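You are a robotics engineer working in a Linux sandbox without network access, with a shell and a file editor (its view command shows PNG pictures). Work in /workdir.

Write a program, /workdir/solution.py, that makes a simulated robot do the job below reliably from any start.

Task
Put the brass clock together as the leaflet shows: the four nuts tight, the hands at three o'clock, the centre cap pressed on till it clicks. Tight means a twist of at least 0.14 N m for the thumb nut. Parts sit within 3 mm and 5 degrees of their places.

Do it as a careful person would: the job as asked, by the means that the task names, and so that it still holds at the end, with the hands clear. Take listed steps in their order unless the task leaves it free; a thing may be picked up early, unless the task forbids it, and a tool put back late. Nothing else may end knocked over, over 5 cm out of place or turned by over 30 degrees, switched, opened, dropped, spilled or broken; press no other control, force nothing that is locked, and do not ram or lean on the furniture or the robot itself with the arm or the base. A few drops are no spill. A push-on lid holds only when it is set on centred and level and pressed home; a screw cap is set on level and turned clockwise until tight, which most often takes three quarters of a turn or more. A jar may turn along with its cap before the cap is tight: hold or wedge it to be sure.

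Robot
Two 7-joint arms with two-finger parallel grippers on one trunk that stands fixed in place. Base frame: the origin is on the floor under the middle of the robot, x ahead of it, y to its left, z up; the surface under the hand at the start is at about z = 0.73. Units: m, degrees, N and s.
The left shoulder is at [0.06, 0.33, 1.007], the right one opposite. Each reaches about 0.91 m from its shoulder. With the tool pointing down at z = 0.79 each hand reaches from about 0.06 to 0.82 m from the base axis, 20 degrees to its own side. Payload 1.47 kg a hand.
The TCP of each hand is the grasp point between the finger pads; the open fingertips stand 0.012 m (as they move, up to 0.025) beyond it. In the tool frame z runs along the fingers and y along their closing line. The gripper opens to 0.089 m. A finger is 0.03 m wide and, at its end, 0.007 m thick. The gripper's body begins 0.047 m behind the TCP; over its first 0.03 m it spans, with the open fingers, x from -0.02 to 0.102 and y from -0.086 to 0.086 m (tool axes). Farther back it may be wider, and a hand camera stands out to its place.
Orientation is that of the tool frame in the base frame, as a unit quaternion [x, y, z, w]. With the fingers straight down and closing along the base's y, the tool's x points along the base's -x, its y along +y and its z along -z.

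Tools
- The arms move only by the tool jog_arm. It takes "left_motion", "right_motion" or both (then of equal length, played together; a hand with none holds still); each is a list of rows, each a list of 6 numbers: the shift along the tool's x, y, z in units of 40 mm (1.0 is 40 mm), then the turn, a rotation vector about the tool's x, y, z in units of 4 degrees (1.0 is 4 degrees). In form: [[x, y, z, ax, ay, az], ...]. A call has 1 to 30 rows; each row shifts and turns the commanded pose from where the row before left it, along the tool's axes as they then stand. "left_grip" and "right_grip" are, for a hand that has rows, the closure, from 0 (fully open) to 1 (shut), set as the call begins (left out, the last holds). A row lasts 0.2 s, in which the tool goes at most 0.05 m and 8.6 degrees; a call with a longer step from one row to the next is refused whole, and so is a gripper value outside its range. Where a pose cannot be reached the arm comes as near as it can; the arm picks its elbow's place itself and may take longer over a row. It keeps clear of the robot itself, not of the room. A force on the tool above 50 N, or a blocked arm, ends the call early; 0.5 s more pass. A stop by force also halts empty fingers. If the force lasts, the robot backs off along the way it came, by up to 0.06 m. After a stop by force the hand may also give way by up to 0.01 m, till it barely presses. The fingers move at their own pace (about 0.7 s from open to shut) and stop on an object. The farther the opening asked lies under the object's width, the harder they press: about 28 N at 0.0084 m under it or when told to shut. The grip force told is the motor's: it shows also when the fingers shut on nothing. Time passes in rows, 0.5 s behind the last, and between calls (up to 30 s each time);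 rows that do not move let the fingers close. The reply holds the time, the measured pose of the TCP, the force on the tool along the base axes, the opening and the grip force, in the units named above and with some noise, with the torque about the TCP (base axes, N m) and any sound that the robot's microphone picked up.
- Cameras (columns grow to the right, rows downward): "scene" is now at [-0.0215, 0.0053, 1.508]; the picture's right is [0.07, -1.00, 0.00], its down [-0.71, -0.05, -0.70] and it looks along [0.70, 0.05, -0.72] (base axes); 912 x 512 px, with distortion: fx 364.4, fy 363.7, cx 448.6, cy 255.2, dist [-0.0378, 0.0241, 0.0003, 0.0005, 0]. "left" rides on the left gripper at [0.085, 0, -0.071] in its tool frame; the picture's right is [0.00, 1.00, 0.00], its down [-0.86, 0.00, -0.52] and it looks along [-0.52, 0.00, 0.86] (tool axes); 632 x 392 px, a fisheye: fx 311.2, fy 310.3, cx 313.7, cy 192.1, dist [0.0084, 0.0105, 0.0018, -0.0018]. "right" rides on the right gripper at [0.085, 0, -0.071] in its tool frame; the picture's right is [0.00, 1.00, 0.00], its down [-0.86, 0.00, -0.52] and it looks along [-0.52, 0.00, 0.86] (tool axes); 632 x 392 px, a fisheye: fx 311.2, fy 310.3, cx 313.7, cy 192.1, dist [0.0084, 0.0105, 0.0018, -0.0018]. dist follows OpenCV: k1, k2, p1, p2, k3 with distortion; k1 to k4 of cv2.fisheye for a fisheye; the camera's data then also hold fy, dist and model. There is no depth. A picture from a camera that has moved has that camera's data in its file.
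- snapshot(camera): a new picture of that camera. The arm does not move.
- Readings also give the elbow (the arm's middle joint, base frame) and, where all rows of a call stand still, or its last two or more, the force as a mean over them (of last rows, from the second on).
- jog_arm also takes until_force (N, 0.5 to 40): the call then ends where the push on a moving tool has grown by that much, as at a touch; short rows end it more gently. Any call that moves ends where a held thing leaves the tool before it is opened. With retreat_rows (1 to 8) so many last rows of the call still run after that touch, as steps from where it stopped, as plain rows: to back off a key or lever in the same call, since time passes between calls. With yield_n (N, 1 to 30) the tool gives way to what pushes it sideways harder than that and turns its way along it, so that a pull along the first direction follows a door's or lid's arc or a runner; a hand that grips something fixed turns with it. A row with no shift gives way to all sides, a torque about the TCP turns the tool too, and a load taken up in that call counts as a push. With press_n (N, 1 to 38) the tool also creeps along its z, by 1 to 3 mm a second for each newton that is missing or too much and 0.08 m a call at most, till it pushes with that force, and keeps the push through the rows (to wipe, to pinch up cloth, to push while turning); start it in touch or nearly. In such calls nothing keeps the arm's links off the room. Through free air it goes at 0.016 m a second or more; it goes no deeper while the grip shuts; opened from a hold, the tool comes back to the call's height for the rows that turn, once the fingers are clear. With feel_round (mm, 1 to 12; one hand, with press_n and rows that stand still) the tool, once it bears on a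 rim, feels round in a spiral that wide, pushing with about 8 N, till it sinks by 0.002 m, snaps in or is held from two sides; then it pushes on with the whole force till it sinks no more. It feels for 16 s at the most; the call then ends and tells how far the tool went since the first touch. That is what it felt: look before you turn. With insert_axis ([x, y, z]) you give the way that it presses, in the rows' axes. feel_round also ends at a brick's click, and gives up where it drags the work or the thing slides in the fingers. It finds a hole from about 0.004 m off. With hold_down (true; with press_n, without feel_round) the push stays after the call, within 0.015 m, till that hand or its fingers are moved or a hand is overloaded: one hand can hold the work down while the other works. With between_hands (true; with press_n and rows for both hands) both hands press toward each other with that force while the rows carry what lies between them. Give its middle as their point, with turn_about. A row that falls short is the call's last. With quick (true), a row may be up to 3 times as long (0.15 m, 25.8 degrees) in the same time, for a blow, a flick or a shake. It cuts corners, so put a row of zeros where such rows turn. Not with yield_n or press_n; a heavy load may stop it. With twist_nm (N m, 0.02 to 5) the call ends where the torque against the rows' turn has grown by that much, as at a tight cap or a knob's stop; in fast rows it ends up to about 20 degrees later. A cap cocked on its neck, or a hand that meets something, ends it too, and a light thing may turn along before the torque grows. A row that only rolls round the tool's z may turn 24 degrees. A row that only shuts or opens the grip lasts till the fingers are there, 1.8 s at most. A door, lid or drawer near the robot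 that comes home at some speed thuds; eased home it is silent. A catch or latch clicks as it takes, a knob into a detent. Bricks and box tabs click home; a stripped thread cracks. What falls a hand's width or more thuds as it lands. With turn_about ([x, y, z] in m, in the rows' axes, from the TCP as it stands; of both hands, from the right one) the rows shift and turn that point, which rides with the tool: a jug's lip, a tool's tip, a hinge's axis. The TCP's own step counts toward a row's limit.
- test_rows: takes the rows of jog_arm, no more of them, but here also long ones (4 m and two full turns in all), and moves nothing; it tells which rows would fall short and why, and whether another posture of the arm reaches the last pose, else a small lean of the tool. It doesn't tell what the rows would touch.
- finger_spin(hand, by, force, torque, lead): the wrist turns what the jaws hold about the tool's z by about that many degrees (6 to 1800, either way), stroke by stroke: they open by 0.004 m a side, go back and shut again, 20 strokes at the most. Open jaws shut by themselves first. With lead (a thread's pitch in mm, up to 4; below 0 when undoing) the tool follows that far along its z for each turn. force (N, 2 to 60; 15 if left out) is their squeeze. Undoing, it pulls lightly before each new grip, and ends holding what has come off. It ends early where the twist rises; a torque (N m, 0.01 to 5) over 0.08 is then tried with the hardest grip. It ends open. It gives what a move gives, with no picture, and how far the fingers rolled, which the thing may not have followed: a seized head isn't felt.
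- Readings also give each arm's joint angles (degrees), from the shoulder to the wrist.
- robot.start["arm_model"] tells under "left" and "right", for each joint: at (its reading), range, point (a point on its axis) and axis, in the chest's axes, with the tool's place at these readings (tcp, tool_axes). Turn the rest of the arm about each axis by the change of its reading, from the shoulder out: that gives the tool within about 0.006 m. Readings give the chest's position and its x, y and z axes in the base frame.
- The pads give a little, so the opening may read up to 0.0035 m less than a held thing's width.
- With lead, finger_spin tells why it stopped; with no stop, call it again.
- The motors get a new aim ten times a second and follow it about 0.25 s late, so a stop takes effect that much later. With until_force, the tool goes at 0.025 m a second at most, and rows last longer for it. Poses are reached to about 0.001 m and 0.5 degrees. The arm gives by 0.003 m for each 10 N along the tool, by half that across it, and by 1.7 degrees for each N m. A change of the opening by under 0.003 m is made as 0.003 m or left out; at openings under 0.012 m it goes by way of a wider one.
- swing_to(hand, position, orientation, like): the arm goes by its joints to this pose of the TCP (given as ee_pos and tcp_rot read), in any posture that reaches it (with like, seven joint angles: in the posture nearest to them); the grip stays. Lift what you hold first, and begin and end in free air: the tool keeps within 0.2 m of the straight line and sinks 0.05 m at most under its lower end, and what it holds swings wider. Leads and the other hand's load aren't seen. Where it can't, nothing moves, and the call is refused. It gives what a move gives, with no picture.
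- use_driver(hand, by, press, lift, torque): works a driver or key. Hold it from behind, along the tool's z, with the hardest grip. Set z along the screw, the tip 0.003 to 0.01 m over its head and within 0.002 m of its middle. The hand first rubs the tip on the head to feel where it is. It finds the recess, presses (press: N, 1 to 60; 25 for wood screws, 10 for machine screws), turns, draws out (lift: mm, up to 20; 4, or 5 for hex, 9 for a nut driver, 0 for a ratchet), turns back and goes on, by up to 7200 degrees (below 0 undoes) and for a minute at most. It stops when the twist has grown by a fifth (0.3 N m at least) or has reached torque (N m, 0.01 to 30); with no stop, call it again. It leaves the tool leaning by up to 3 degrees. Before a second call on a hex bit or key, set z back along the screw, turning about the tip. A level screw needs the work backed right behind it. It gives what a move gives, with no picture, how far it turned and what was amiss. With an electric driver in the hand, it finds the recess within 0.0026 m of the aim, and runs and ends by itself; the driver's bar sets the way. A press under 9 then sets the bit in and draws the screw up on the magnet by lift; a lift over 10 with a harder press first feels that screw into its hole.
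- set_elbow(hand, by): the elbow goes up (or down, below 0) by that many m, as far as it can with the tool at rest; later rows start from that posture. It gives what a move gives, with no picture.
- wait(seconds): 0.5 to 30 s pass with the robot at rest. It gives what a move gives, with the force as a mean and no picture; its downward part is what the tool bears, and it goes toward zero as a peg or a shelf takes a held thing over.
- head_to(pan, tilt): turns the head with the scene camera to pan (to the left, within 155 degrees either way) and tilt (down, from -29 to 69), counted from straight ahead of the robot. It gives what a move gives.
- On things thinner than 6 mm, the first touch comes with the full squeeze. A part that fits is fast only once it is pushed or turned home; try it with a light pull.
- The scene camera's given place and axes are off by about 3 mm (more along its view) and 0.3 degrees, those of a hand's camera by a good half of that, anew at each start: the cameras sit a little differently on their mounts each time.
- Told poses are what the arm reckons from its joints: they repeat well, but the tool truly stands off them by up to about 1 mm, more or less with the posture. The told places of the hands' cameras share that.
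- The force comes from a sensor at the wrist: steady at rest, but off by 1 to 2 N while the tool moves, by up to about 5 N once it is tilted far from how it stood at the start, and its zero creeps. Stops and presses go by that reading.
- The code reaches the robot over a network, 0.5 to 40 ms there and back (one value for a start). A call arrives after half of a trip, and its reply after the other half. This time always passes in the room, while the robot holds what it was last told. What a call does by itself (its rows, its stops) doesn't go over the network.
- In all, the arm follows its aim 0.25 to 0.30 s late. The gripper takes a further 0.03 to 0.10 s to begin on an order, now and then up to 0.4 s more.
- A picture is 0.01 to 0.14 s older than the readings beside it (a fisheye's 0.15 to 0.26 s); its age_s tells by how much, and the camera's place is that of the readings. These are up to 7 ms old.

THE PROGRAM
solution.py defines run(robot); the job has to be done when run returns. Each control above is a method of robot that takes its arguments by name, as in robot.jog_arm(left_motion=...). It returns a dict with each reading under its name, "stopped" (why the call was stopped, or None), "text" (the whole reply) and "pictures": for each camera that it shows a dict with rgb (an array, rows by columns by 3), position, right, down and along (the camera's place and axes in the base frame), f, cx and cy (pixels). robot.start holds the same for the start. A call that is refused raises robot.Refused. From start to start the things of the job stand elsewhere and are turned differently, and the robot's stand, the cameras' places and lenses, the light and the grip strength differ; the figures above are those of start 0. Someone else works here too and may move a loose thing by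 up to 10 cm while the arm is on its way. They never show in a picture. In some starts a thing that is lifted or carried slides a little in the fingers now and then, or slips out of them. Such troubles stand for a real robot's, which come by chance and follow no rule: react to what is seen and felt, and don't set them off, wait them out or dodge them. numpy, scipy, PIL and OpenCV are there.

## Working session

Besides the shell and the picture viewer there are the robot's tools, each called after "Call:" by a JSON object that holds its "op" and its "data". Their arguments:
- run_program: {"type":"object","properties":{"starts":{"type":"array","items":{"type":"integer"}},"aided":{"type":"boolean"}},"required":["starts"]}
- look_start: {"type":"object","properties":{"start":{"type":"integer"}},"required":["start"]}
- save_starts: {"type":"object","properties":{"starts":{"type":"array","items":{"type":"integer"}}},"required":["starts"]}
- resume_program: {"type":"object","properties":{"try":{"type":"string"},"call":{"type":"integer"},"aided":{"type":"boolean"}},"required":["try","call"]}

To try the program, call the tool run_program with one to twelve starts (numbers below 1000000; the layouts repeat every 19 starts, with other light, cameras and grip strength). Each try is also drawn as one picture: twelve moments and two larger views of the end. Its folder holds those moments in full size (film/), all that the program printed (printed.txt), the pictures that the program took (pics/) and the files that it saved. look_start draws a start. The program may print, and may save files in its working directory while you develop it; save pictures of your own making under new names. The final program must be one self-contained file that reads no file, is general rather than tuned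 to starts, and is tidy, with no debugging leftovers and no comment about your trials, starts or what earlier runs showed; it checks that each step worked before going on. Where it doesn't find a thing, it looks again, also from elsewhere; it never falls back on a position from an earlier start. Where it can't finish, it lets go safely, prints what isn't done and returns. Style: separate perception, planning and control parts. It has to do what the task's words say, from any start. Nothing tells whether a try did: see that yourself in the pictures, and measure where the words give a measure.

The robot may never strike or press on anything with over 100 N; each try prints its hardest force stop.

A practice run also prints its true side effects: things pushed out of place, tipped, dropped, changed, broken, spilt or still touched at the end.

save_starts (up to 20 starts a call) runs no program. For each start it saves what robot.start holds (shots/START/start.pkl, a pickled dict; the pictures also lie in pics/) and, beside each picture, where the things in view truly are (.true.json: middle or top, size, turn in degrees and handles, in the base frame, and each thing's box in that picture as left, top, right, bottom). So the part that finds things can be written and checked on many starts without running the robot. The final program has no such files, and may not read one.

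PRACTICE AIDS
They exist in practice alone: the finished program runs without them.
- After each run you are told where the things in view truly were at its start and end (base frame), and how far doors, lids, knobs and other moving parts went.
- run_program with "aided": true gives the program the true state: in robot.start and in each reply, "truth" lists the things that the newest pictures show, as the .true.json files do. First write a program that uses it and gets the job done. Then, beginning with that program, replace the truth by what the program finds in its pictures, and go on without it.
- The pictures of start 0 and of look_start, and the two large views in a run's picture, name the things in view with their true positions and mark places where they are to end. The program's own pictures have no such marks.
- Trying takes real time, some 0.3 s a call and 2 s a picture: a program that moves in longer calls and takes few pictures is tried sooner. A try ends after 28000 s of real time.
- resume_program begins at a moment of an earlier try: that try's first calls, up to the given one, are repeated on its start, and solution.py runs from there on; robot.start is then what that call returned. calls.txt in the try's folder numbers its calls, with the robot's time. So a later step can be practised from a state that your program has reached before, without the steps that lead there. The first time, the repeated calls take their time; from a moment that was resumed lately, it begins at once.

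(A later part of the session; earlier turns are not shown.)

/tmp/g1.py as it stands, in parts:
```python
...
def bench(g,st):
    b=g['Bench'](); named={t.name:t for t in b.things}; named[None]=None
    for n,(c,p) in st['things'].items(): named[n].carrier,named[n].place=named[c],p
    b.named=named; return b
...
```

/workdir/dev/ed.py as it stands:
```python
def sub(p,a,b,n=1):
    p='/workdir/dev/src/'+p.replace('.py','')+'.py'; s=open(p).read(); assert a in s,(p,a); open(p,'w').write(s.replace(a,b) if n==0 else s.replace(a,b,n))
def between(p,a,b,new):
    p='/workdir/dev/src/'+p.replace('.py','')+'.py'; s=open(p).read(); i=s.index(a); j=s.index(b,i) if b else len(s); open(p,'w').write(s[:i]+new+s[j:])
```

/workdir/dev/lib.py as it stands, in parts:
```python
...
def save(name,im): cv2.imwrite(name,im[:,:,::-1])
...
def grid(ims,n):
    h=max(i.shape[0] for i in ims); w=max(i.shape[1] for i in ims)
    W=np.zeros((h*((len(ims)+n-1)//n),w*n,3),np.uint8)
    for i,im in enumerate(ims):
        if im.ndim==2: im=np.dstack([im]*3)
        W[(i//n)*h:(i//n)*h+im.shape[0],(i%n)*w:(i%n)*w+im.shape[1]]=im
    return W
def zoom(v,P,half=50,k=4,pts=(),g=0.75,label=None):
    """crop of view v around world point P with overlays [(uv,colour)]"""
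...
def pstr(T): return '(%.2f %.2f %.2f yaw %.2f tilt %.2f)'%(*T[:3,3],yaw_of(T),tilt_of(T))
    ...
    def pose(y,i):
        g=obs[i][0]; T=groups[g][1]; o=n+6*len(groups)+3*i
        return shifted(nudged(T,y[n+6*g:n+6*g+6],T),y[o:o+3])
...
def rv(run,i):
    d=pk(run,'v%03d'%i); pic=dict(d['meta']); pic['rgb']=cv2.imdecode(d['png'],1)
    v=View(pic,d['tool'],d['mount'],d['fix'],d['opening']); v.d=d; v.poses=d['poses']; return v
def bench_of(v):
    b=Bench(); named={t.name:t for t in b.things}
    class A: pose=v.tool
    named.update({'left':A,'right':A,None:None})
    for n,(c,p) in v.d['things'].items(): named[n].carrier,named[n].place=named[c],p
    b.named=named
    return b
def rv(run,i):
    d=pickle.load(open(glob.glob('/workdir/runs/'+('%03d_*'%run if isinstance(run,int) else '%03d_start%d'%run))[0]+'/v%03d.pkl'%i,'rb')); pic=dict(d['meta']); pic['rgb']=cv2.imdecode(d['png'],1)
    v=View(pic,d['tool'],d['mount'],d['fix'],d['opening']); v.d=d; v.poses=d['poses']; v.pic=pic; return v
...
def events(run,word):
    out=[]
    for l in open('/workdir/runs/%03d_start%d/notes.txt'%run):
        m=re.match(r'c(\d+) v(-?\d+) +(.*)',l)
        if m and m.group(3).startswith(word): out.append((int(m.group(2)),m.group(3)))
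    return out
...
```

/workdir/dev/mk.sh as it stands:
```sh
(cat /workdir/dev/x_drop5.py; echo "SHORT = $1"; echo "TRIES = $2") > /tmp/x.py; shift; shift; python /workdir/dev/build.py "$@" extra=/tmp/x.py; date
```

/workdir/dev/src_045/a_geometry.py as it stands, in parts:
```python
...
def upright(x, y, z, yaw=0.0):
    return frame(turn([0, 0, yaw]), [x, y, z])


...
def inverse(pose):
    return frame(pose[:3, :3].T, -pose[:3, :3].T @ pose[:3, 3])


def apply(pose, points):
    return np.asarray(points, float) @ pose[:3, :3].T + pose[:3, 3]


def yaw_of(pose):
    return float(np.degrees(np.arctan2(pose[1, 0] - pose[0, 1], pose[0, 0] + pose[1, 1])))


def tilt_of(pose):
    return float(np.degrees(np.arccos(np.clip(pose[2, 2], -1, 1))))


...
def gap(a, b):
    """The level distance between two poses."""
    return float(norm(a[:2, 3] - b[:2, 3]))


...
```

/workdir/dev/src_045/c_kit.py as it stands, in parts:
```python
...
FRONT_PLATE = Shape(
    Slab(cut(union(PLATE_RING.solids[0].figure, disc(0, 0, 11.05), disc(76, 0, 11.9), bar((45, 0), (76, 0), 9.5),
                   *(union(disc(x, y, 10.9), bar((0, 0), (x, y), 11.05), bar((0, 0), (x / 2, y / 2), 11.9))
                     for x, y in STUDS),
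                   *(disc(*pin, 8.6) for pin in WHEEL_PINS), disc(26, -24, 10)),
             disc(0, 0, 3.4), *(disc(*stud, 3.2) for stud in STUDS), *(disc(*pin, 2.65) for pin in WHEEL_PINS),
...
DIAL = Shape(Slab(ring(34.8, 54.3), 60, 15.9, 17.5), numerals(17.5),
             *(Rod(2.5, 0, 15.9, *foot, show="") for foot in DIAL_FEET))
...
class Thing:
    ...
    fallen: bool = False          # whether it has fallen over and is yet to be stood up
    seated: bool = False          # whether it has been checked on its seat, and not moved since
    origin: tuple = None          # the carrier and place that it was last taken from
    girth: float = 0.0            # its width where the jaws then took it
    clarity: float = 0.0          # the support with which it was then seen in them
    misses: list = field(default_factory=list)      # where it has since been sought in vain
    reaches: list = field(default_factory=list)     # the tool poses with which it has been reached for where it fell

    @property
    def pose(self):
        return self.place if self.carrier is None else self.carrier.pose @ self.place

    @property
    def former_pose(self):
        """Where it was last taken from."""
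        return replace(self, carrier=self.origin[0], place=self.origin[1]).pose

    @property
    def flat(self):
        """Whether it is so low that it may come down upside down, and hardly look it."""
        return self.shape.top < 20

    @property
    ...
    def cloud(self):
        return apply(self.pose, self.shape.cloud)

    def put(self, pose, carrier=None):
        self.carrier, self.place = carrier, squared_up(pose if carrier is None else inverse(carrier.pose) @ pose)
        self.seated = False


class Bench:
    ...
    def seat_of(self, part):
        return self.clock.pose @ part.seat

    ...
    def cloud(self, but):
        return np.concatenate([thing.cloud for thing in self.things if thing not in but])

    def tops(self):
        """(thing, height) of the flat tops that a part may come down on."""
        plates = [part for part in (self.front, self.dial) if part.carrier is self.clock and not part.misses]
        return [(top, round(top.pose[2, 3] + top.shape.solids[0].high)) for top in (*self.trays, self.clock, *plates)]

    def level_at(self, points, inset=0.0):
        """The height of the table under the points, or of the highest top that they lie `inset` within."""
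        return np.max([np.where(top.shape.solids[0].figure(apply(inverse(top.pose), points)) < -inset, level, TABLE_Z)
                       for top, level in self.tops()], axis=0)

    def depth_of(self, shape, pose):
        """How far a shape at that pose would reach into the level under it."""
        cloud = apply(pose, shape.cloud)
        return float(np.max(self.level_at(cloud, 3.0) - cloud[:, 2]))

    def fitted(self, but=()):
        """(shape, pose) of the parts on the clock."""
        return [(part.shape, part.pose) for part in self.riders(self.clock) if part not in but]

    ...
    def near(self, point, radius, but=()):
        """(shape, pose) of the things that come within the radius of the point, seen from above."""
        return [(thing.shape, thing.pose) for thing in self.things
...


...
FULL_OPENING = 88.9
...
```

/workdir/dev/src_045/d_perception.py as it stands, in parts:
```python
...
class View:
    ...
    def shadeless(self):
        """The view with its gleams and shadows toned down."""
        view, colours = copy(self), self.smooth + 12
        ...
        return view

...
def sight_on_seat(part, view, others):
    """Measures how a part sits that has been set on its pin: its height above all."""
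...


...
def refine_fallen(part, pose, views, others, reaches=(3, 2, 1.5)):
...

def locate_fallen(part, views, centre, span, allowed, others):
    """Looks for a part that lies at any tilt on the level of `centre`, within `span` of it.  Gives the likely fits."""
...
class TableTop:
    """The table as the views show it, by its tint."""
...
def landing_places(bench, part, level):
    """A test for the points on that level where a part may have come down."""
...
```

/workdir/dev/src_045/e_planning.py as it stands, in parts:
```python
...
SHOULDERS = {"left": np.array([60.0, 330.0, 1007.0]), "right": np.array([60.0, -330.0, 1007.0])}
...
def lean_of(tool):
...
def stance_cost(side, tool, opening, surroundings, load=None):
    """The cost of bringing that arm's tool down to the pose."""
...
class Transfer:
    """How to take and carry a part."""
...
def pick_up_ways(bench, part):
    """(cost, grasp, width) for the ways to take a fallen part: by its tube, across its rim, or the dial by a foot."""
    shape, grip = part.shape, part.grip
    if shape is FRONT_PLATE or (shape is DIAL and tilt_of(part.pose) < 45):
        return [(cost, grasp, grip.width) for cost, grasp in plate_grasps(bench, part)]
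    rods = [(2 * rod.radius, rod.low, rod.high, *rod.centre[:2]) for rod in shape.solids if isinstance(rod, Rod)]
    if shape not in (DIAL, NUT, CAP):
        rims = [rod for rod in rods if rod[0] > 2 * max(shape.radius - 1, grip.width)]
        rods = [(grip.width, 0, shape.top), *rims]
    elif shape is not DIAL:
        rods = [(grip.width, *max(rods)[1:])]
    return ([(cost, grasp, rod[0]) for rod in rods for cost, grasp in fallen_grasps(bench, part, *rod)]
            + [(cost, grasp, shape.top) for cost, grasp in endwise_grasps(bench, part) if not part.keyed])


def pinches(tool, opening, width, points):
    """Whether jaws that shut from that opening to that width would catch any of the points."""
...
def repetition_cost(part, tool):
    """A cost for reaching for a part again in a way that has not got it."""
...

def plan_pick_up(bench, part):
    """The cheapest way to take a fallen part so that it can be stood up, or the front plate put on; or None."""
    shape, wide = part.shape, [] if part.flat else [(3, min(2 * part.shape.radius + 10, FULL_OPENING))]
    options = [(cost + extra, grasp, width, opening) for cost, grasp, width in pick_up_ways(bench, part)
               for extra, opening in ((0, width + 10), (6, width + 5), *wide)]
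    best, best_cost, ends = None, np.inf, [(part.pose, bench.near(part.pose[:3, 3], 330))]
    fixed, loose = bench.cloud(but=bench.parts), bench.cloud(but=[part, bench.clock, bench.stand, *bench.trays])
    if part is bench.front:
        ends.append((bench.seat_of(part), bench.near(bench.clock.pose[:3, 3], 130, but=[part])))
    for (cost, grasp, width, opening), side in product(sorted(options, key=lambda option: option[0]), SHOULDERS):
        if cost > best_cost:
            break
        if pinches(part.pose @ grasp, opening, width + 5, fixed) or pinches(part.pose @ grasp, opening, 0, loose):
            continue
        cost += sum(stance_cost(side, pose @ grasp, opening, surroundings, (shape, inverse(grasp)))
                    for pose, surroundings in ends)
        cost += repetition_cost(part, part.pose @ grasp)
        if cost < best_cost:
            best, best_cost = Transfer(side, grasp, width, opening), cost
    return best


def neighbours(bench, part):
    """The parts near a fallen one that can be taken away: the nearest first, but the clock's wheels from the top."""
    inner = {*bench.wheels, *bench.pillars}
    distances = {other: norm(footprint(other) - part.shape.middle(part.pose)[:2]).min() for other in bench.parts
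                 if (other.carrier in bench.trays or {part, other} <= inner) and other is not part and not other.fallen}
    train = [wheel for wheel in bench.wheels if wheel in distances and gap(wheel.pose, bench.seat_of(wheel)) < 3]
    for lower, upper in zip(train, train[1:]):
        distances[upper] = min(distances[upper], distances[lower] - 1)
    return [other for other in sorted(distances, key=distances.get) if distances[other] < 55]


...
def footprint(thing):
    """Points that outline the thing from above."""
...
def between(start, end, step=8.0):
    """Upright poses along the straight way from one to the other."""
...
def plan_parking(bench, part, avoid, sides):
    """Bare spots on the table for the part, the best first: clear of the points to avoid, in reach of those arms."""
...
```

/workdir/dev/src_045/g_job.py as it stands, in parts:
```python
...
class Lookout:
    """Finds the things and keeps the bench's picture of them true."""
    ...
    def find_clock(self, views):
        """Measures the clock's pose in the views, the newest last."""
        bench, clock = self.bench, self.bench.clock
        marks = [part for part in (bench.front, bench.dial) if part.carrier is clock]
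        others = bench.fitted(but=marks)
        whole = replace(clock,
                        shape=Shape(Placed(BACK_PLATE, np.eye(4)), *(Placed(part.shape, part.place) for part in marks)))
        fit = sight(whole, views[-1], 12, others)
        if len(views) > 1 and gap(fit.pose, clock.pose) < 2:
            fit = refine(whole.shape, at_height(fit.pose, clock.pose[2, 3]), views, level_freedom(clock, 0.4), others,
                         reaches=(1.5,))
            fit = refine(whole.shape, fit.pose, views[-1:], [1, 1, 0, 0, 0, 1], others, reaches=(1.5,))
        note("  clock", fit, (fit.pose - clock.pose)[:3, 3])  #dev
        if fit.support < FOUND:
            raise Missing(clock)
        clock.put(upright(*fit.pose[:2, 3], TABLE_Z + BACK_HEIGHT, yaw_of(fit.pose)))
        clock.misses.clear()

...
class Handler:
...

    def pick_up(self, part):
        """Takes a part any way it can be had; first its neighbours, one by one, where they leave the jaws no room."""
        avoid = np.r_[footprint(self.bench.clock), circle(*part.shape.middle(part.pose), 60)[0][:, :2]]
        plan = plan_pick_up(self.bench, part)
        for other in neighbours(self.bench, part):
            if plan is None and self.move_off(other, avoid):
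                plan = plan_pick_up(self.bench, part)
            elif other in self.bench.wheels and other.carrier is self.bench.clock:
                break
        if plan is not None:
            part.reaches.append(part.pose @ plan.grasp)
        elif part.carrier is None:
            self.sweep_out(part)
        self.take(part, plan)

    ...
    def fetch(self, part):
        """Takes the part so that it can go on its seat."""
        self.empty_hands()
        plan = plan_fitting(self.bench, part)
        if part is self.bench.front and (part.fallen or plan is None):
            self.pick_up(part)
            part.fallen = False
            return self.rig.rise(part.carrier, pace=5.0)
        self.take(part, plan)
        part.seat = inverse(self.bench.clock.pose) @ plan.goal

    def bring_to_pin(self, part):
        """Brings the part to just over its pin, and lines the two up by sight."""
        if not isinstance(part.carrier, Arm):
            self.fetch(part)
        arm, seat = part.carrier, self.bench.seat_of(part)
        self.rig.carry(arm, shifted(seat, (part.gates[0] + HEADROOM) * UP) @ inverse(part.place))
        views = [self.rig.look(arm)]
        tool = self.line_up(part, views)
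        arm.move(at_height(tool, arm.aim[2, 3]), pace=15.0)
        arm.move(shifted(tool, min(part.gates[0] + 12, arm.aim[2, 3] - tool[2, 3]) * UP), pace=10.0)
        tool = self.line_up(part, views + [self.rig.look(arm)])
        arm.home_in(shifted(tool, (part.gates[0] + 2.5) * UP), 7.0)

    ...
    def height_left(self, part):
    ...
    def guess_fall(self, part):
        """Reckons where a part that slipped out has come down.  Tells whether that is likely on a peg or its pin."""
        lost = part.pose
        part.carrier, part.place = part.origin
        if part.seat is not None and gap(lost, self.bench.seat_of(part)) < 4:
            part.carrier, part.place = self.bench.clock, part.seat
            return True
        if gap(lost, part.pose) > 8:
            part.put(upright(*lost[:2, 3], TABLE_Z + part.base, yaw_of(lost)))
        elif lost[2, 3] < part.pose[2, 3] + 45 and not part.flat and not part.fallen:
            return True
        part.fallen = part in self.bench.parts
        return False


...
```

```bash
cd /workdir; python - <<'E'
exec(open('/workdir/dev/ed.py').read())
sub('g_job.py','''marks = [part for part in (bench.front, bench.dial) if part.carrier is clock]''','''marks = [part for part in (bench.front, bench.dial) if part.seated]''')
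E
cat > /tmp/fp2.py <<'E'
exec(open('/workdir/dev/lib.py').read())
from multiprocessing import Pool
def job(a):
    run,i,name=a
    global note
    v=rv(run,i); out=[]
    for seated in (True,False):
        b=bench_of(v); p=b.named[name]; b.front.seated=True; p.seated=seated
        lo=Lookout.__new__(Lookout); lo.bench=b; got=[]
        note=lambda *x: got.append(x)
        try: lo.find_clock([v])
        except Missing: pass
        f=sight_on_seat(p,v,b.fitted(but=[p])); d=inverse(p.pose)@f.pose
        out.append('clock s%.2f n%d (%.1f %.1f %.2f) seat %.2f dz %.1f'%(got[0][1].support,got[0][1].count,*b.clock.pose[:2,3],yaw_of(b.clock.pose),f.support,d[2,3]))
    return '%s %s v%d '%(run,name[:5],i)+' | '.join(out)
jobs=[((46,205),70,'dial'),((46,205),71,'dial')]
for run in [(28,s) for s in range(100,112)]+[(32,207),(32,208)]:
    for name in ('front plate','dial'):
        e=events(run,'== done put on the '+name)
        if e: jobs.append((run,e[0][0],name))
print('\n'.join(Pool(2).map(job,jobs)))
E
OMP_NUM_THREADS=1 python /tmp/fp2.py
```

```text
(46, 205) dial v70 clock s0.49 n668 (616.1 36.0 -7.80) seat 0.21 dz 2.9 | clock s0.70 n406 (616.1 36.1 -7.83) seat 0.23 dz 3.0
(46, 205) dial v71 clock s0.36 n784 (616.1 36.0 -7.80) seat 0.14 dz 0.1 | clock s0.59 n383 (616.0 36.2 -7.77) seat 0.14 dz -0.2
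(28, 100) front v72 clock s0.80 n624 (608.0 20.7 2.03) seat 0.88 dz 0.8 | clock s0.69 n204 (607.7 20.4 1.85) seat 0.88 dz 0.7
(28, 100) dial v97 clock s0.78 n680 (607.3 19.6 1.49) seat 0.92 dz 0.4 | clock s0.67 n341 (607.4 19.4 1.34) seat 0.92 dz 0.3
(28, 101) front v120 clock s0.78 n627 (605.1 20.1 1.64) seat 0.88 dz 0.9 | clock s0.70 n205 (604.7 19.5 1.61) seat 0.87 dz 0.9
(28, 101) dial v145 clock s0.82 n694 (604.0 19.7 1.63) seat 0.93 dz -0.0 | clock s0.75 n345 (604.1 19.6 1.52) seat 0.92 dz 0.0
(28, 102) front v65 clock s0.82 n628 (606.9 17.7 -1.07) seat 0.87 dz 0.5 | clock s0.71 n208 (607.1 17.5 -1.09) seat 0.87 dz 0.5
(28, 102) dial v90 clock s0.82 n662 (606.6 16.4 -0.11) seat 0.90 dz 0.0 | clock s0.78 n320 (606.6 16.3 -0.14) seat 0.90 dz -0.0
(28, 103) front v66 clock s0.81 n631 (609.9 28.2 1.66) seat 0.87 dz 0.3 | clock s0.75 n208 (609.9 27.8 1.56) seat 0.87 dz 0.3
(28, 103) dial v91 clock s0.77 n695 (608.3 28.0 2.47) seat 0.87 dz -0.2 | clock s0.71 n343 (608.4 28.2 2.46) seat 0.87 dz -0.1
(28, 104) front v71 clock s0.80 n625 (605.4 19.2 0.56) seat 0.84 dz -0.1 | clock s0.74 n204 (605.1 18.8 0.61) seat 0.84 dz -0.2
(28, 104) dial v104 clock s0.76 n694 (604.3 18.7 1.48) seat 0.86 dz -0.4 | clock s0.74 n341 (604.7 19.0 1.53) seat 0.87 dz -0.4
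(28, 105) front v103 clock s0.76 n639 (615.1 4.5 3.88) seat 0.85 dz 0.7 | clock s0.60 n217 (614.6 4.1 3.80) seat 0.85 dz 0.6
(28, 105) dial v130 clock s0.77 n689 (613.8 2.4 4.67) seat 0.90 dz 0.4 | clock s0.69 n338 (613.9 2.5 4.49) seat 0.89 dz 0.4
(28, 106) front v64 clock s0.81 n591 (615.0 3.3 -0.85) seat 0.89 dz 0.2 | clock s0.66 n199 (614.8 3.4 -0.95) seat 0.89 dz 0.2
(28, 106) dial v89 clock s0.79 n685 (613.1 1.8 0.29) seat 0.86 dz -0.4 | clock s0.76 n338 (613.4 2.1 0.14) seat 0.88 dz -0.3
(28, 107) front v67 clock s0.78 n612 (604.1 27.3 0.52) seat 0.86 dz 0.6 | clock s0.67 n206 (604.1 27.7 0.51) seat 0.85 dz 0.6
(28, 107) dial v92 clock s0.81 n600 (603.6 25.2 1.32) seat 0.91 dz 0.2 | clock s0.71 n275 (603.4 25.4 1.31) seat 0.92 dz 0.2
(28, 108) front v63 clock s0.84 n580 (615.3 2.0 -2.18) seat 0.89 dz 0.4 | clock s0.67 n195 (615.3 2.0 -2.17) seat 0.89 dz 0.5
(28, 108) dial v88 clock s0.71 n681 (614.4 0.6 -1.59) seat 0.88 dz 0.1 | clock s0.70 n351 (614.6 0.8 -1.84) seat 0.88 dz 0.2
(28, 109) front v76 clock s0.69 n625 (606.9 21.2 2.22) seat 0.82 dz 2.9 | clock s0.66 n205 (607.1 20.6 2.14) seat 0.82 dz 2.9
(28, 109) dial v112 clock s0.68 n689 (605.8 20.2 4.24) seat 0.86 dz 2.1 | clock s0.68 n333 (605.9 19.9 4.04) seat 0.86 dz 2.0
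(28, 110) front v65 clock s0.83 n584 (603.0 35.3 3.15) seat 0.89 dz 0.1 | clock s0.71 n199 (602.9 35.5 3.23) seat 0.89 dz 0.2
(28, 110) dial v90 clock s0.79 n583 (602.2 32.9 3.34) seat 0.90 dz -0.0 | clock s0.74 n262 (602.1 32.8 3.59) seat 0.90 dz -0.0
(28, 111) front v64 clock s0.70 n625 (608.9 19.2 -1.89) seat 0.84 dz 2.9 | clock s0.62 n212 (608.6 19.5 -1.97) seat 0.84 dz 2.9
(28, 111) dial v89 clock s0.78 n692 (607.5 18.1 -0.86) seat 0.88 dz 0.3 | clock s0.69 n340 (607.4 18.4 -1.07) seat 0.88 dz 0.3
(32, 207) front v76 clock s0.80 n618 (605.8 19.5 0.04) seat 0.85 dz 0.3 | clock s0.69 n204 (606.1 19.3 0.12) seat 0.86 dz 0.2
(32, 207) dial v101 clock s0.73 n690 (605.4 16.4 0.62) seat 0.90 dz 0.3 | clock s0.71 n336 (605.4 16.8 0.93) seat 0.91 dz 0.4
(32, 208) front v64 clock s0.75 n622 (606.8 18.1 2.54) seat 0.79 dz 0.7 | clock s0.62 n209 (606.6 18.2 2.46) seat 0.79 dz 0.7
(32, 208) dial v89 clock s0.76 n688 (606.4 17.0 3.50) seat 0.87 dz 0.8 | clock s0.69 n339 (606.2 17.1 3.46) seat 0.87 dz 0.8
```

```bash
cd /workdir; python - <<'E'
exec(open('/workdir/dev/ed.py').read())
sub('g_job.py','''        lost = part.pose
        part.carrier, part.place = part.origin
        if part.seat is not None and gap(lost, self.bench.seat_of(part)) < 4:
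''','''        lost, unguided = part.pose, part.shape in (FRONT_PLATE, DIAL) and self.height_left(part) > 12
        part.carrier, part.place = part.origin
        if part.seat is not None and gap(lost, self.bench.seat_of(part)) < 4 and not unguided:
''')
E
sh dev/mk.sh '{"dial": [(2,1)], "hour wheel": [(0,0)], "hour hand": [(2.5,1)], "minute hand": [(0,0)], "cap": [(1,0.5)]}' 6 from=032_start205:front_plate skip=nut_1,nut_2,nut_3,nut_4
```

```text
resume: try 032_start205 call 385
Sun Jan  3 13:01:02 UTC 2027
```

Call:
{"op": "resume_program", "data": {"try": "032_start205", "call": 385, "aided": true}}

```text
start 205: the program ran to its end; ended at 759 s after 90 calls; force stops 0; side effects: none; picture: runs/047_start205/film.png
truly, at the start (base frame, m): clock back plate middle [0.793, 0.053, 0.783], turned -89.0 degrees; spring barrel middle [0.753, 0.381, 0.767], turned -112.0 degrees; escape wheel middle [0.633, 0.334, 0.767], turned -112.0 degrees; clock anchor middle [0.666, 0.414, 0.767], turned -112.0 degrees; large clock wheel middle [0.717, 0.294, 0.767], turned -112.0 degrees; medium clock wheel middle [0.684, 0.215, 0.767], turned -112.0 degrees; hour wheel middle [0.602, 0.26, 0.752], turned -112.0 degrees; clock pillar middle [0.639, -0.084, 0.767], turned -93.0 degrees; clock pillar middle [0.636, -0.129, 0.767], turned -93.0 degrees; clock pillar middle [0.634, -0.174, 0.767], turned -93.0 degrees; clock pillar middle [0.632, -0.219, 0.767], turned -93.0 degrees; hour hand middle [0.61, -0.267, 0.748], turned -93.0 degrees; minute hand middle [0.614, -0.309, 0.748], turned -93.0 degrees; clock front plate middle [0.827, -0.14, 0.752], turned -88.0 degrees; clock dial middle [0.876, -0.31, 0.739], turned -87.0 degrees; thumb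 nut middle [0.581, -0.082, 0.75], turned -93.0 degrees
truly, at the end (base frame, m): clock back plate middle [0.623, 0.036, 0.783], turned -98.0 degrees; spring barrel middle [0.588, 0.059, 0.769], turned -137.0 degrees; escape wheel middle [0.648, 0.023, 0.769], turned -135.0 degrees; clock anchor middle [0.66, 0.051, 0.769], turned -112.0 degrees; large clock wheel middle [0.615, 0.037, 0.769], turned -132.0 degrees; medium clock wheel middle [0.625, 0.006, 0.769], turned -163.0 degrees; hour wheel middle [0.602, 0.26, 0.752], turned -112.0 degrees; clock pillar middle [0.685, 0.086, 0.769], turned -91.0 degrees; clock pillar middle [0.669, -0.029, 0.769], turned -88.0 degrees; clock pillar middle [0.562, 0.104, 0.769], turned -76.0 degrees; clock pillar middle [0.547, -0.012, 0.769], turned -75.0 degrees; hour hand middle [0.61, -0.267, 0.748], turned -93.0 degrees; minute hand middle [0.614, -0.309, 0.748], turned -93.0 degrees; clock front plate middle [0.624, 0.036, 0.796], turned -98.0 degrees; clock dial middle [0.615, 0.046, 0.801], turned -97.0 degrees; thumb nut middle [0.581, -0.082, 0.75], turned -93.0 degrees
Setback: dropped for the test
Setback: there is no room for the dial
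Setback: there is no room for the dial
Setback: there is no room for the dial
Setback: there is no room for the dial
Setback: there is no room for the dial
Not done: put on the dial; put on the hour wheel; put on the hour hand; put on the minute hand; set the hands to three o'clock; press the cap on; check the hands and the cap
```

```bash
cd /workdir; cut -c1-190 runs/047_start205/notes.txt | grep -v "carry\|clock (\|in hand\|hold\|spin\|thread\|SWUNG\| find "
```

```text
c389 v66 take dial right yaw 18 lean 30 (875.71 -310.56 729.49 yaw 2.88) s0.98 n370 [-2.40 1.25 -0.51]
c397 v67   gripped w 17.1 off [0.09 0.52 0.33] F [-0.30 -0.30 0.20] (875.93 -311.69 730.00 yaw 3.08) s0.91 n254 moved [0.22 -1.13 -0.00]
c404 v68 DROP dial (0.92 1.17 106.60 yaw -0.00) [([616.0, 46.0, 801.0], -96.0, 4)]
c404 v68 SETBACK dropped for the test
c406 v68 LOST dial (617.15 37.21 852.51 yaw -7.84 tilt 0.1)
c435 v76   examined dial (616.73 44.96 792.57 yaw 116.08 tilt 4.3) s0.84 n610 middle [616.08 45.06 801.30] heading 172
c444 v79   examined dial (616.66 44.80 792.46 yaw 114.86 tilt 4.0) s0.92 n606 middle [616.06 44.89 801.18] heading 171
c444 v79   numerals 0.10
c444 v79   found dial (616.66 44.80 792.46 yaw -6.64 tilt 4.0)
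c447 v80 take dial left yaw -22 lean 4 (616.66 44.82 792.28 yaw -7.93 tilt 4.0) s0.92 n201 [-0.01 0.02 -0.17]
c455 v81   gripped w 20.9 off [-0.02 0.15 0.14] F [-0.30 0.50 -0.20] (616.84 45.74 792.40 yaw -7.45 tilt 3.9) s0.93 n162 moved [0.18 0.92 -0.05]
c455 v81 SETBACK there is no room for the dial
c458 v81 SETBACK there is no room for the dial
c460 v81 SETBACK there is no room for the dial
c462 v81 SETBACK there is no room for the dial
c464 v81 SETBACK there is no room for the dial
c466 v81 park (616.66 44.82 792.46 yaw -7.93 tilt 4.0)
c470 v81   set down [-1.13 0.37 -0.28] [-0.30 0.50 -0.30] lean 4 (616.66 44.82 792.46 yaw -7.93 tilt 4.0)
c475 v81 END ['put on the dial']
```

```bash
cd /workdir; python - <<'E'
exec(open('/workdir/dev/ed.py').read())
sub('c_kit.py','''    @property
    def release_opening(self):''','''    @property
    def lies_ready(self):
        """Whether it is a plate that can go to its seat as it lies, without being stood up first."""
        return self.shape is FRONT_PLATE or (self.shape is DIAL and tilt_of(self.pose) < 45)

    @property
    def release_opening(self):''')
sub('e_planning.py','''    if shape is FRONT_PLATE or (shape is DIAL and tilt_of(part.pose) < 45):
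''','''    if part.lies_ready:
''')
sub('e_planning.py','''    if part is bench.front:
        ends.append(''','''    if part.lies_ready:
        ends.append(''')
sub('e_planning.py','stood up, or the front plate put on;','stood up, or a plate put on;')
sub('g_job.py','''        if part is bench.front:
            return
        if part.fallen:''','''        if part.lies_ready:
            return
        if part.fallen:''')
sub('g_job.py','''        if part is self.bench.front and (part.fallen or plan is None):''','''        if part.lies_ready and (part.fallen or plan is None):''')
E
grep -c "take dial" runs/028_*/notes.txt runs/032_*/notes.txt | tr '\n' ' '
cat > /tmp/t.py <<'E'
exec(open('/workdir/dev/lib.py').read())
import time
v=rv((47,205),80); b=bench_of(v); w=b.dial; w.fallen=True
b.table=TableTop([rv((47,205),i) for i in (70,71,72)])
for n in b.nuts: n.carrier,n.place=b.clock,n.seat
for s in ('left','right'): print(s,len(list(plan_parking(b,w,footprint(b.clock),[s]))))
for pose in (w.pose,upright(875,-310,730,100),upright(930,-330,730,-170),upright(730,-330,730,-170)):
    w.put(pose); t=time.time(); p=plan_pick_up(b,w); print(time.time()-t, p and (p.side,p.opening,lean_of(p.grasp)))
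E
python /tmp/t.py;  sh dev/mk.sh '{"dial": [(2,1)], "hour wheel": [(0,0)], "hour hand": [(2.5,1)], "minute hand": [(0,0)], "cap": [(1,0.5)]}' 6 from=032_start205:front_plate skip=nut_1,nut_2,nut_3,nut_4
```

```text
runs/028_start100/notes.txt:1 runs/028_start101/notes.txt:1 runs/028_start102/notes.txt:1 runs/028_start103/notes.txt:1 runs/028_start104/notes.txt:3 runs/028_start105/notes.txt:1 runs/028_start106/notes.txt:1 runs/028_start107/notes.txt:1 runs/028_start108/notes.txt:1 runs/028_start109/notes.txt:1 runs/028_start110/notes.txt:1 runs/028_start111/notes.txt:1 runs/032_start205/notes.txt:1 runs/032_start207/notes.txt:1 runs/032_start208/notes.txt:1 left 0
right 167
0.23456621170043945 ('left', 31.4, 0.0)
1.0434739589691162 None
1.0243337154388428 None
0.4528219699859619 ('right', 31.4, 0.0)
resume: try 032_start205 call 385
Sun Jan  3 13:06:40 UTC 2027
```

```bash
cd /workdir; python - <<'E'
exec(open('/workdir/dev/ed.py').read())
between('e_planning.py','def plan_pick_up(','def neighbours','''def plan_pick_up(bench, part, to_seat):
    """The cheapest way to take a fallen part, to stand it up on the table or to bring it to its seat; or None."""
    shape, wide = part.shape, [] if part.flat else [(3, min(2 * part.shape.radius + 10, FULL_OPENING))]
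    options = [(cost + extra, grasp, width, opening) for cost, grasp, width in pick_up_ways(bench, part)
               for extra, opening in ((0, width + 10), (6, width + 5), *wide)]
    sides = [side for side in SHOULDERS
             if to_seat or next(plan_parking(bench, part, footprint(bench.clock), [side]), None) is not None]
    fixed, loose = bench.cloud(but=bench.parts), bench.cloud(but=[part, bench.clock, bench.stand, *bench.trays])
    best, best_cost, ends = None, np.inf, [(part.pose, bench.near(part.pose[:3, 3], 330))]
    if to_seat:
        ends.append((bench.seat_of(part), bench.near(bench.clock.pose[:3, 3], 130, but=[part])))
    for (cost, grasp, width, opening), side in product(sorted(options, key=lambda option: option[0]), sides):
        if cost > best_cost:
            break
        if pinches(part.pose @ grasp, opening, width + 5, fixed) or pinches(part.pose @ grasp, opening, 0, loose):
            continue
        cost += sum(stance_cost(side, pose @ grasp, opening, surroundings, (shape, inverse(grasp)))
                    for pose, surroundings in ends)
        cost += repetition_cost(part, part.pose @ grasp)
        if cost < best_cost:
            best, best_cost = Transfer(side, grasp, width, opening), cost
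    return best


''')
sub('g_job.py','def pick_up(self, part):','def pick_up(self, part, to_seat=False):')
sub('g_job.py','plan_pick_up(self.bench, part)','plan_pick_up(self.bench, part, to_seat)',0)
sub('g_job.py','''        if part.lies_ready:
            return
''','''        if part is bench.front or (part.fallen and part.lies_ready and plan_pick_up(bench, part, to_seat=True)):
            return
''')
sub('g_job.py','''        if part.lies_ready and (part.fallen or plan is None):
            self.pick_up(part)
            part.fallen = False
''','''        if part.lies_ready and (part.fallen or plan is None):
            self.pick_up(part, to_seat=True)
''')
sub('g_job.py','''        arm, seat = part.carrier, self.bench.seat_of(part)
        self.rig.carry''','''        arm, seat, part.fallen = part.carrier, self.bench.seat_of(part), False
        self.rig.carry''')
E
sed -i 's/p=plan_pick_up(b,w);/p=plan_pick_up(b,w,True) or plan_pick_up(b,w,False);/' /tmp/t.py; python /tmp/t.py; sed -n '/def make_ready/,/def line_up/p' dev/src/g_job.py; sh dev/mk.sh '{"dial": [(2,1)], "hour wheel": [(0,0)], "hour hand": [(2.5,1)], "minute hand": [(0,0)], "cap": [(1,0.5)]}' 6 from=032_start205:front_plate skip=nut_1,nut_2,nut_3,nut_4
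```

```text
left 0
right 167
0.2279808521270752 ('left', 31.4, 0.0)
1.1941237449645996 ('right', 31.4, 29.999999999999996)
1.2063651084899902 None
0.45380353927612305 ('right', 31.4, 0.0)
    def make_ready(self, part):
        """Stands the part up if it has fallen, and moves it if neither arm reaches both it and its seat."""
        bench = self.bench
        if part is bench.front or (part.fallen and part.lies_ready and plan_pick_up(bench, part, to_seat=True)):
            return
        if part.fallen:
            self.stand_up(part, footprint(bench.clock))
        if part.carrier in (None, *bench.trays) and plan_fitting(bench, part) is None:
            self.empty_hands()
            self.put_aside(part, footprint(bench.clock), [best_placed(bench.seat_of(part)[:3, 3])])

    def fetch(self, part):
        """Takes the part so that it can go on its seat."""
        self.empty_hands()
        plan = plan_fitting(self.bench, part)
        if part.lies_ready and (part.fallen or plan is None):
            self.pick_up(part, to_seat=True)
            return self.rig.rise(part.carrier, pace=5.0)
        self.take(part, plan)
        part.seat = inverse(self.bench.clock.pose) @ plan.goal

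    def bring_to_pin(self, part):
        """Brings the part to just over its pin, and lines the two up by sight."""
        if not isinstance(part.carrier, Arm):
            self.fetch(part)
        arm, seat, part.fallen = part.carrier, self.bench.seat_of(part), False
        self.rig.carry(arm, shifted(seat, (part.gates[0] + HEADROOM) * UP) @ inverse(part.place))
        views = [self.rig.look(arm)]
        tool = self.line_up(part, views)
        arm.move(at_height(tool, arm.aim[2, 3]), pace=15.0)
        arm.move(shifted(tool, min(part.gates[0] + 12, arm.aim[2, 3] - tool[2, 3]) * UP), pace=10.0)
        tool = self.line_up(part, views + [self.rig.look(arm)])
        arm.home_in(shifted(tool, (part.gates[0] + 2.5) * UP), 7.0)

    @staticmethod
    def check_hold(part):
        if not part.is_held_by(part.carrier.opening):
            raise Setback(f"the {part.name} has slipped out")

    def line_up(self, part, views):
resume: try 032_start205 call 385
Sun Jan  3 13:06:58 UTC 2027
```

Call:
{"op": "resume_program", "data": {"try": "032_start205", "call": 385, "aided": true}}

```text
start 205: the program ran to its end; ended at 1494 s after 408 calls; force stops 0; side effects: none; picture: runs/048_start205/film.png
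truly, at the start (base frame, m): clock back plate middle [0.793, 0.053, 0.783], turned -89.0 degrees; spring barrel middle [0.753, 0.381, 0.767], turned -112.0 degrees; escape wheel middle [0.633, 0.334, 0.767], turned -112.0 degrees; clock anchor middle [0.666, 0.414, 0.767], turned -112.0 degrees; large clock wheel middle [0.717, 0.294, 0.767], turned -112.0 degrees; medium clock wheel middle [0.684, 0.215, 0.767], turned -112.0 degrees; hour wheel middle [0.602, 0.26, 0.752], turned -112.0 degrees; clock pillar middle [0.639, -0.084, 0.767], turned -93.0 degrees; clock pillar middle [0.636, -0.129, 0.767], turned -93.0 degrees; clock pillar middle [0.634, -0.174, 0.767], turned -93.0 degrees; clock pillar middle [0.632, -0.219, 0.767], turned -93.0 degrees; hour hand middle [0.61, -0.267, 0.748], turned -93.0 degrees; minute hand middle [0.614, -0.309, 0.748], turned -93.0 degrees; clock front plate middle [0.827, -0.14, 0.752], turned -88.0 degrees; clock dial middle [0.876, -0.31, 0.739], turned -87.0 degrees; thumb nut middle [0.581, -0.082, 0.75], turned -93.0 degrees
truly, at the end (base frame, m): clock back plate middle [0.624, 0.036, 0.783], turned -98.0 degrees; spring barrel middle [0.588, 0.059, 0.769], turned -137.0 degrees; escape wheel middle [0.648, 0.023, 0.769], turned -135.0 degrees; clock anchor middle [0.66, 0.051, 0.769], turned -112.0 degrees; large clock wheel middle [0.616, 0.037, 0.769], turned -132.0 degrees; medium clock wheel middle [0.625, 0.006, 0.769], turned -163.0 degrees; hour wheel middle [0.616, 0.037, 0.803], turned -63.0 degrees; clock pillar middle [0.685, 0.086, 0.769], turned -91.0 degrees; clock pillar middle [0.67, -0.029, 0.769], turned -88.0 degrees; clock pillar middle [0.563, 0.104, 0.769], turned -76.0 degrees; clock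 pillar middle [0.547, -0.012, 0.769], turned -75.0 degrees; hour hand middle [0.628, 0.01, 0.799], turned 122.0 degrees; minute hand middle [0.614, -0.309, 0.748], turned -93.0 degrees; clock front plate middle [0.624, 0.036, 0.796], turned -98.0 degrees; clock dial middle [0.617, 0.037, 0.8], turned -98.0 degrees; thumb nut middle [0.581, -0.082, 0.75], turned -93.0 degrees
Setback: dropped for the test
Setback: dropped for the test
Setback: dropped for the test
Setback: the hour hand is not where it was
Setback: the hour hand is not where it was
Setback: the hour hand is not where it was
Setback: the hour hand is not where it was
Setback: the hour hand is not where it was
Not done: put on the hour hand; put on the minute hand; set the hands to three o'clock; press the cap on; check the hands and the cap
```

```bash
cd /workdir; cut -c1-170 runs/048_start205/notes.txt | grep -v "carry\|clock (\|in hand\|hold\|spin\|thread\|SWUNG\| find \|sink\|park\|turn "
```

```text
c389 v66 take dial right yaw 18 lean 30 (875.68 -310.55 729.49 yaw 2.86) s0.98 n370 [-2.43 1.26 -0.51]
c397 v67   gripped w 17.1 off [-1.07 -0.26 0.39] F [-0.30 -0.30 0.40] (875.27 -311.06 729.97 yaw 2.86) s0.87 n255 moved [-0.41 -0.51 -0.03]
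c404 v68 DROP dial (2.59 1.50 106.81 yaw -0.00) [([620.0, 49.0, 797.0], -97.0, 10)]
c404 v68 SETBACK dropped for the test
c406 v68 LOST dial (618.72 37.34 852.66 yaw -7.79 tilt 0.2)
c435 v76   examined dial (621.58 48.22 788.45 yaw 102.50 tilt 9.8) s0.86 n612 middle [620.13 48.58 797.07] heading 166
c444 v79   examined dial (621.54 48.22 788.21 yaw 105.06 tilt 10.2) s0.90 n610 middle [620.05 48.62 796.82] heading 165
c444 v79   numerals 0.10
c444 v79   found dial (621.54 48.22 788.21 yaw -6.69 tilt 10.2)
c447 v80 take dial left yaw -22 lean 10 (621.50 48.36 787.96 yaw -6.50 tilt 10.1) s0.92 n202 [-0.04 0.14 -0.25]
c455 v81   gripped w 20.0 off [0.46 0.00 0.09] F [-0.20 0.30 -0.10] (622.01 48.97 788.23 yaw -7.12 tilt 10.0) s0.67 n157 moved [0.51 0.61 0.02]
c474 v84   seated 0.89 333 (-0.21 0.23 0.25 yaw -0.07)
c474 v84 == done put on the dial t=744
c477 v85 take hour wheel left yaw -8 lean -0 (602.68 258.96 743.97 yaw -22.51) s0.94 n109 [0.09 -2.25 -0.03]
c485 v86   gripped w 11.9 off [0.92 -0.03 0.15] F [-0.30 0.50 -0.30] (603.20 259.18 744.01 yaw -22.51) s0.89 n37 moved [0.52 0.22 0.01]
c492 v87 DROP hour wheel (-0.70 -0.33 105.36 yaw 30.00) [([616.0, 37.0, 803.0], -62.0, 0)]
c492 v87 SETBACK dropped for the test
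c493 v87 LOST hour wheel (615.53 35.78 851.46 yaw 22.09 tilt 0.3)
c498 v89   seated 0.82 109 (-0.03 0.06 -0.58 yaw -0.00)
c509 v90   felt for hour wheel 12.80
c515 v91   seated 0.82 103 (-0.19 0.43 -1.38 yaw 0.00)
c515 v91 == done put on the hour wheel t=797
c518 v92 take hour hand right yaw -3 lean -0 (594.11 -267.25 744.00 yaw -2.79) s0.96 n83 [-0.46 -0.30 -0.00]
c526 v93   gripped w 13.9 off [-0.32 -0.12 0.10] F [-0.40 -1.00 0.50] (594.17 -267.05 743.96 yaw -2.90) s0.92 n77 moved [0.07 0.21 -0.04]
c533 v94 DROP hour hand (3.46 0.50 106.06 yaw -90.00) [([628.0, 10.0, 799.0], 122.0, 0)]
c533 v94 SETBACK dropped for the test
c535 v94 LOST hour hand (619.32 36.89 852.36 yaw -97.88 tilt 0.5)
c539 v96   seated 0.65 46 (0.06 -0.02 22.58 yaw 0.15)
c542 v97   seated 0.42 83 (-0.16 -0.02 -0.22 yaw 2.63)
c551 v98   felt for hour hand 6.10
c551 v98 SETBACK the hour hand is not where it was
c582 v105   examined hour hand (553.49 -77.56 737.97 yaw -83.34 tilt 87.4) s0.64 n136 middle [549.75 -77.54 738.14] heading 180
c593 v108   examined hour hand (552.60 -67.18 749.06 yaw -74.36 tilt 82.5) s0.43 n234 middle [556.31 -67.50 749.54] heading -5
c598 v109   seated 0.37 83 (-0.15 -0.08 3.21 yaw 2.36)
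c609 v110   felt for hour hand 6.10
c609 v110 SETBACK the hour hand is not where it was
c640 v117   examined hour hand (552.95 -89.47 738.18 yaw -83.82 tilt 87.0) s0.68 n133 middle [549.20 -89.46 738.38] heading 180
c651 v120   examined hour hand (552.69 -110.41 737.13 yaw 87.18 tilt 94.7) s0.40 n162 middle [548.97 -110.13 736.83] heading 176
c656 v121   seated 0.41 83 (-0.11 -0.11 3.28 yaw 2.08)
c667 v122   felt for hour hand 6.10
c667 v122 SETBACK the hour hand is not where it was
c700 v129   examined hour hand (546.34 -165.75 749.69 yaw 95.00 tilt 65.6) s0.55 n175 middle [549.75 -165.85 751.24] heading -2
c713 v132   examined hour hand (548.02 -191.44 737.15 yaw -89.66 tilt 89.5) s0.51 n211 middle [544.27 -191.43 737.18] heading 180
c718 v133   seated 0.40 83 (-0.30 -0.15 3.54 yaw 3.98)
c729 v134   felt for hour hand 6.10
c729 v134 SETBACK the hour hand is not where it was
c762 v141   examined hour hand (768.67 -196.80 735.14 yaw 105.33 tilt 60.7) s0.60 n176 middle [771.94 -196.58 736.97] heading 4
c771 v144   examined hour hand (766.30 -193.94 734.72 yaw 100.80 tilt 89.1) s0.45 n302 middle [770.03 -193.56 734.78] heading 6
c776 v145   seated 0.31 83 (-0.09 -0.03 1.29 yaw 1.00)
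c787 v146   felt for hour hand 6.10
c787 v146 SETBACK the hour hand is not where it was
c793 v146 END ['put on the hour hand']
```

```bash
cd /workdir; cat > /tmp/z.py <<'E'
exec(open('/workdir/dev/lib.py').read())
R=(48,205); ims=[]
for i in (96,97,103,104,105,115):
    v=rv(R,i); ims.append(zoom(v,[622,22,800],80,3,label='v%d'%i))
save('/tmp/a.png',grid(ims,3))
vs=[rv(R,i).shadeless() for i in (103,104,105)]; b=bench_of(vs[0]); p=b.hands[0]; p.misses=[p.pose]
print(b.tops()[2:] and [(t.name,l) for t,l in b.tops()])
others=b.near(p.pose[:3,3],250,but=[p,b.stand])
yaw=122+90; T=upright(628-15*np.cos(np.radians(yaw)),10-15*np.sin(np.radians(yaw)),795.3,yaw)
f=refine_fallen(p,T,vs,others,(5,3,2,1.5)); print(pstr(T),pstr(f.pose),f.support,f.count,b.depth_of(p.shape,f.pose),b.level_at(f.pose[:3,3]), apply(inverse(b.clock.pose),f.pose[:3,3]))
print(landing_places(b,p,795)(f.pose[None,:3,3]))
for level in (795,808):
    for f in sorted(locate_fallen(p,vs,np.r_[p.pose[:2,3],level],150,landing_places(b,p,level),others),key=lambda f:-f.support)[:3]: print(level,pstr(f.pose),f.support,f.count)
E
python /tmp/z.py
```

```text
[('wheel tray', 744), ('fittings tray', 744), ('back plate', 746), ('front plate', 795), ('dial', 808)]
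(640.72 17.95 795.30 yaw -148.00 tilt 0.00) (641.28 17.31 794.57 yaw -148.85 tilt 2.72) 0.9603960396039604 202 13.174543530746405 795.0 [ 27.38 -15.61  48.57]Traceback (most recent call last):
  File "/tmp/z.py", line 11, in <module>
    print(landing_places(b,p,795)(f.pose[None,:3,3]))
          ~~~~~~~~~~~~~~~~~~~~~~~^^^^^^^^^^^^^^^^^^^
  File "/workdir/dev/src/d_perception.py", line 500, in <lambda>
    return lambda points: free(points) & (bench.level_at(points) == level)
                          ~~~~^^^^^^^^
  File "/workdir/dev/src/d_perception.py", line 485, in allowed
    free = (table.from_edge(points) > 4) & (table.cover(points) >= sought.core)
            ^^^^^^^^^^^^^^^
AttributeError: 'NoneType' object has no attribute 'from_edge'
```

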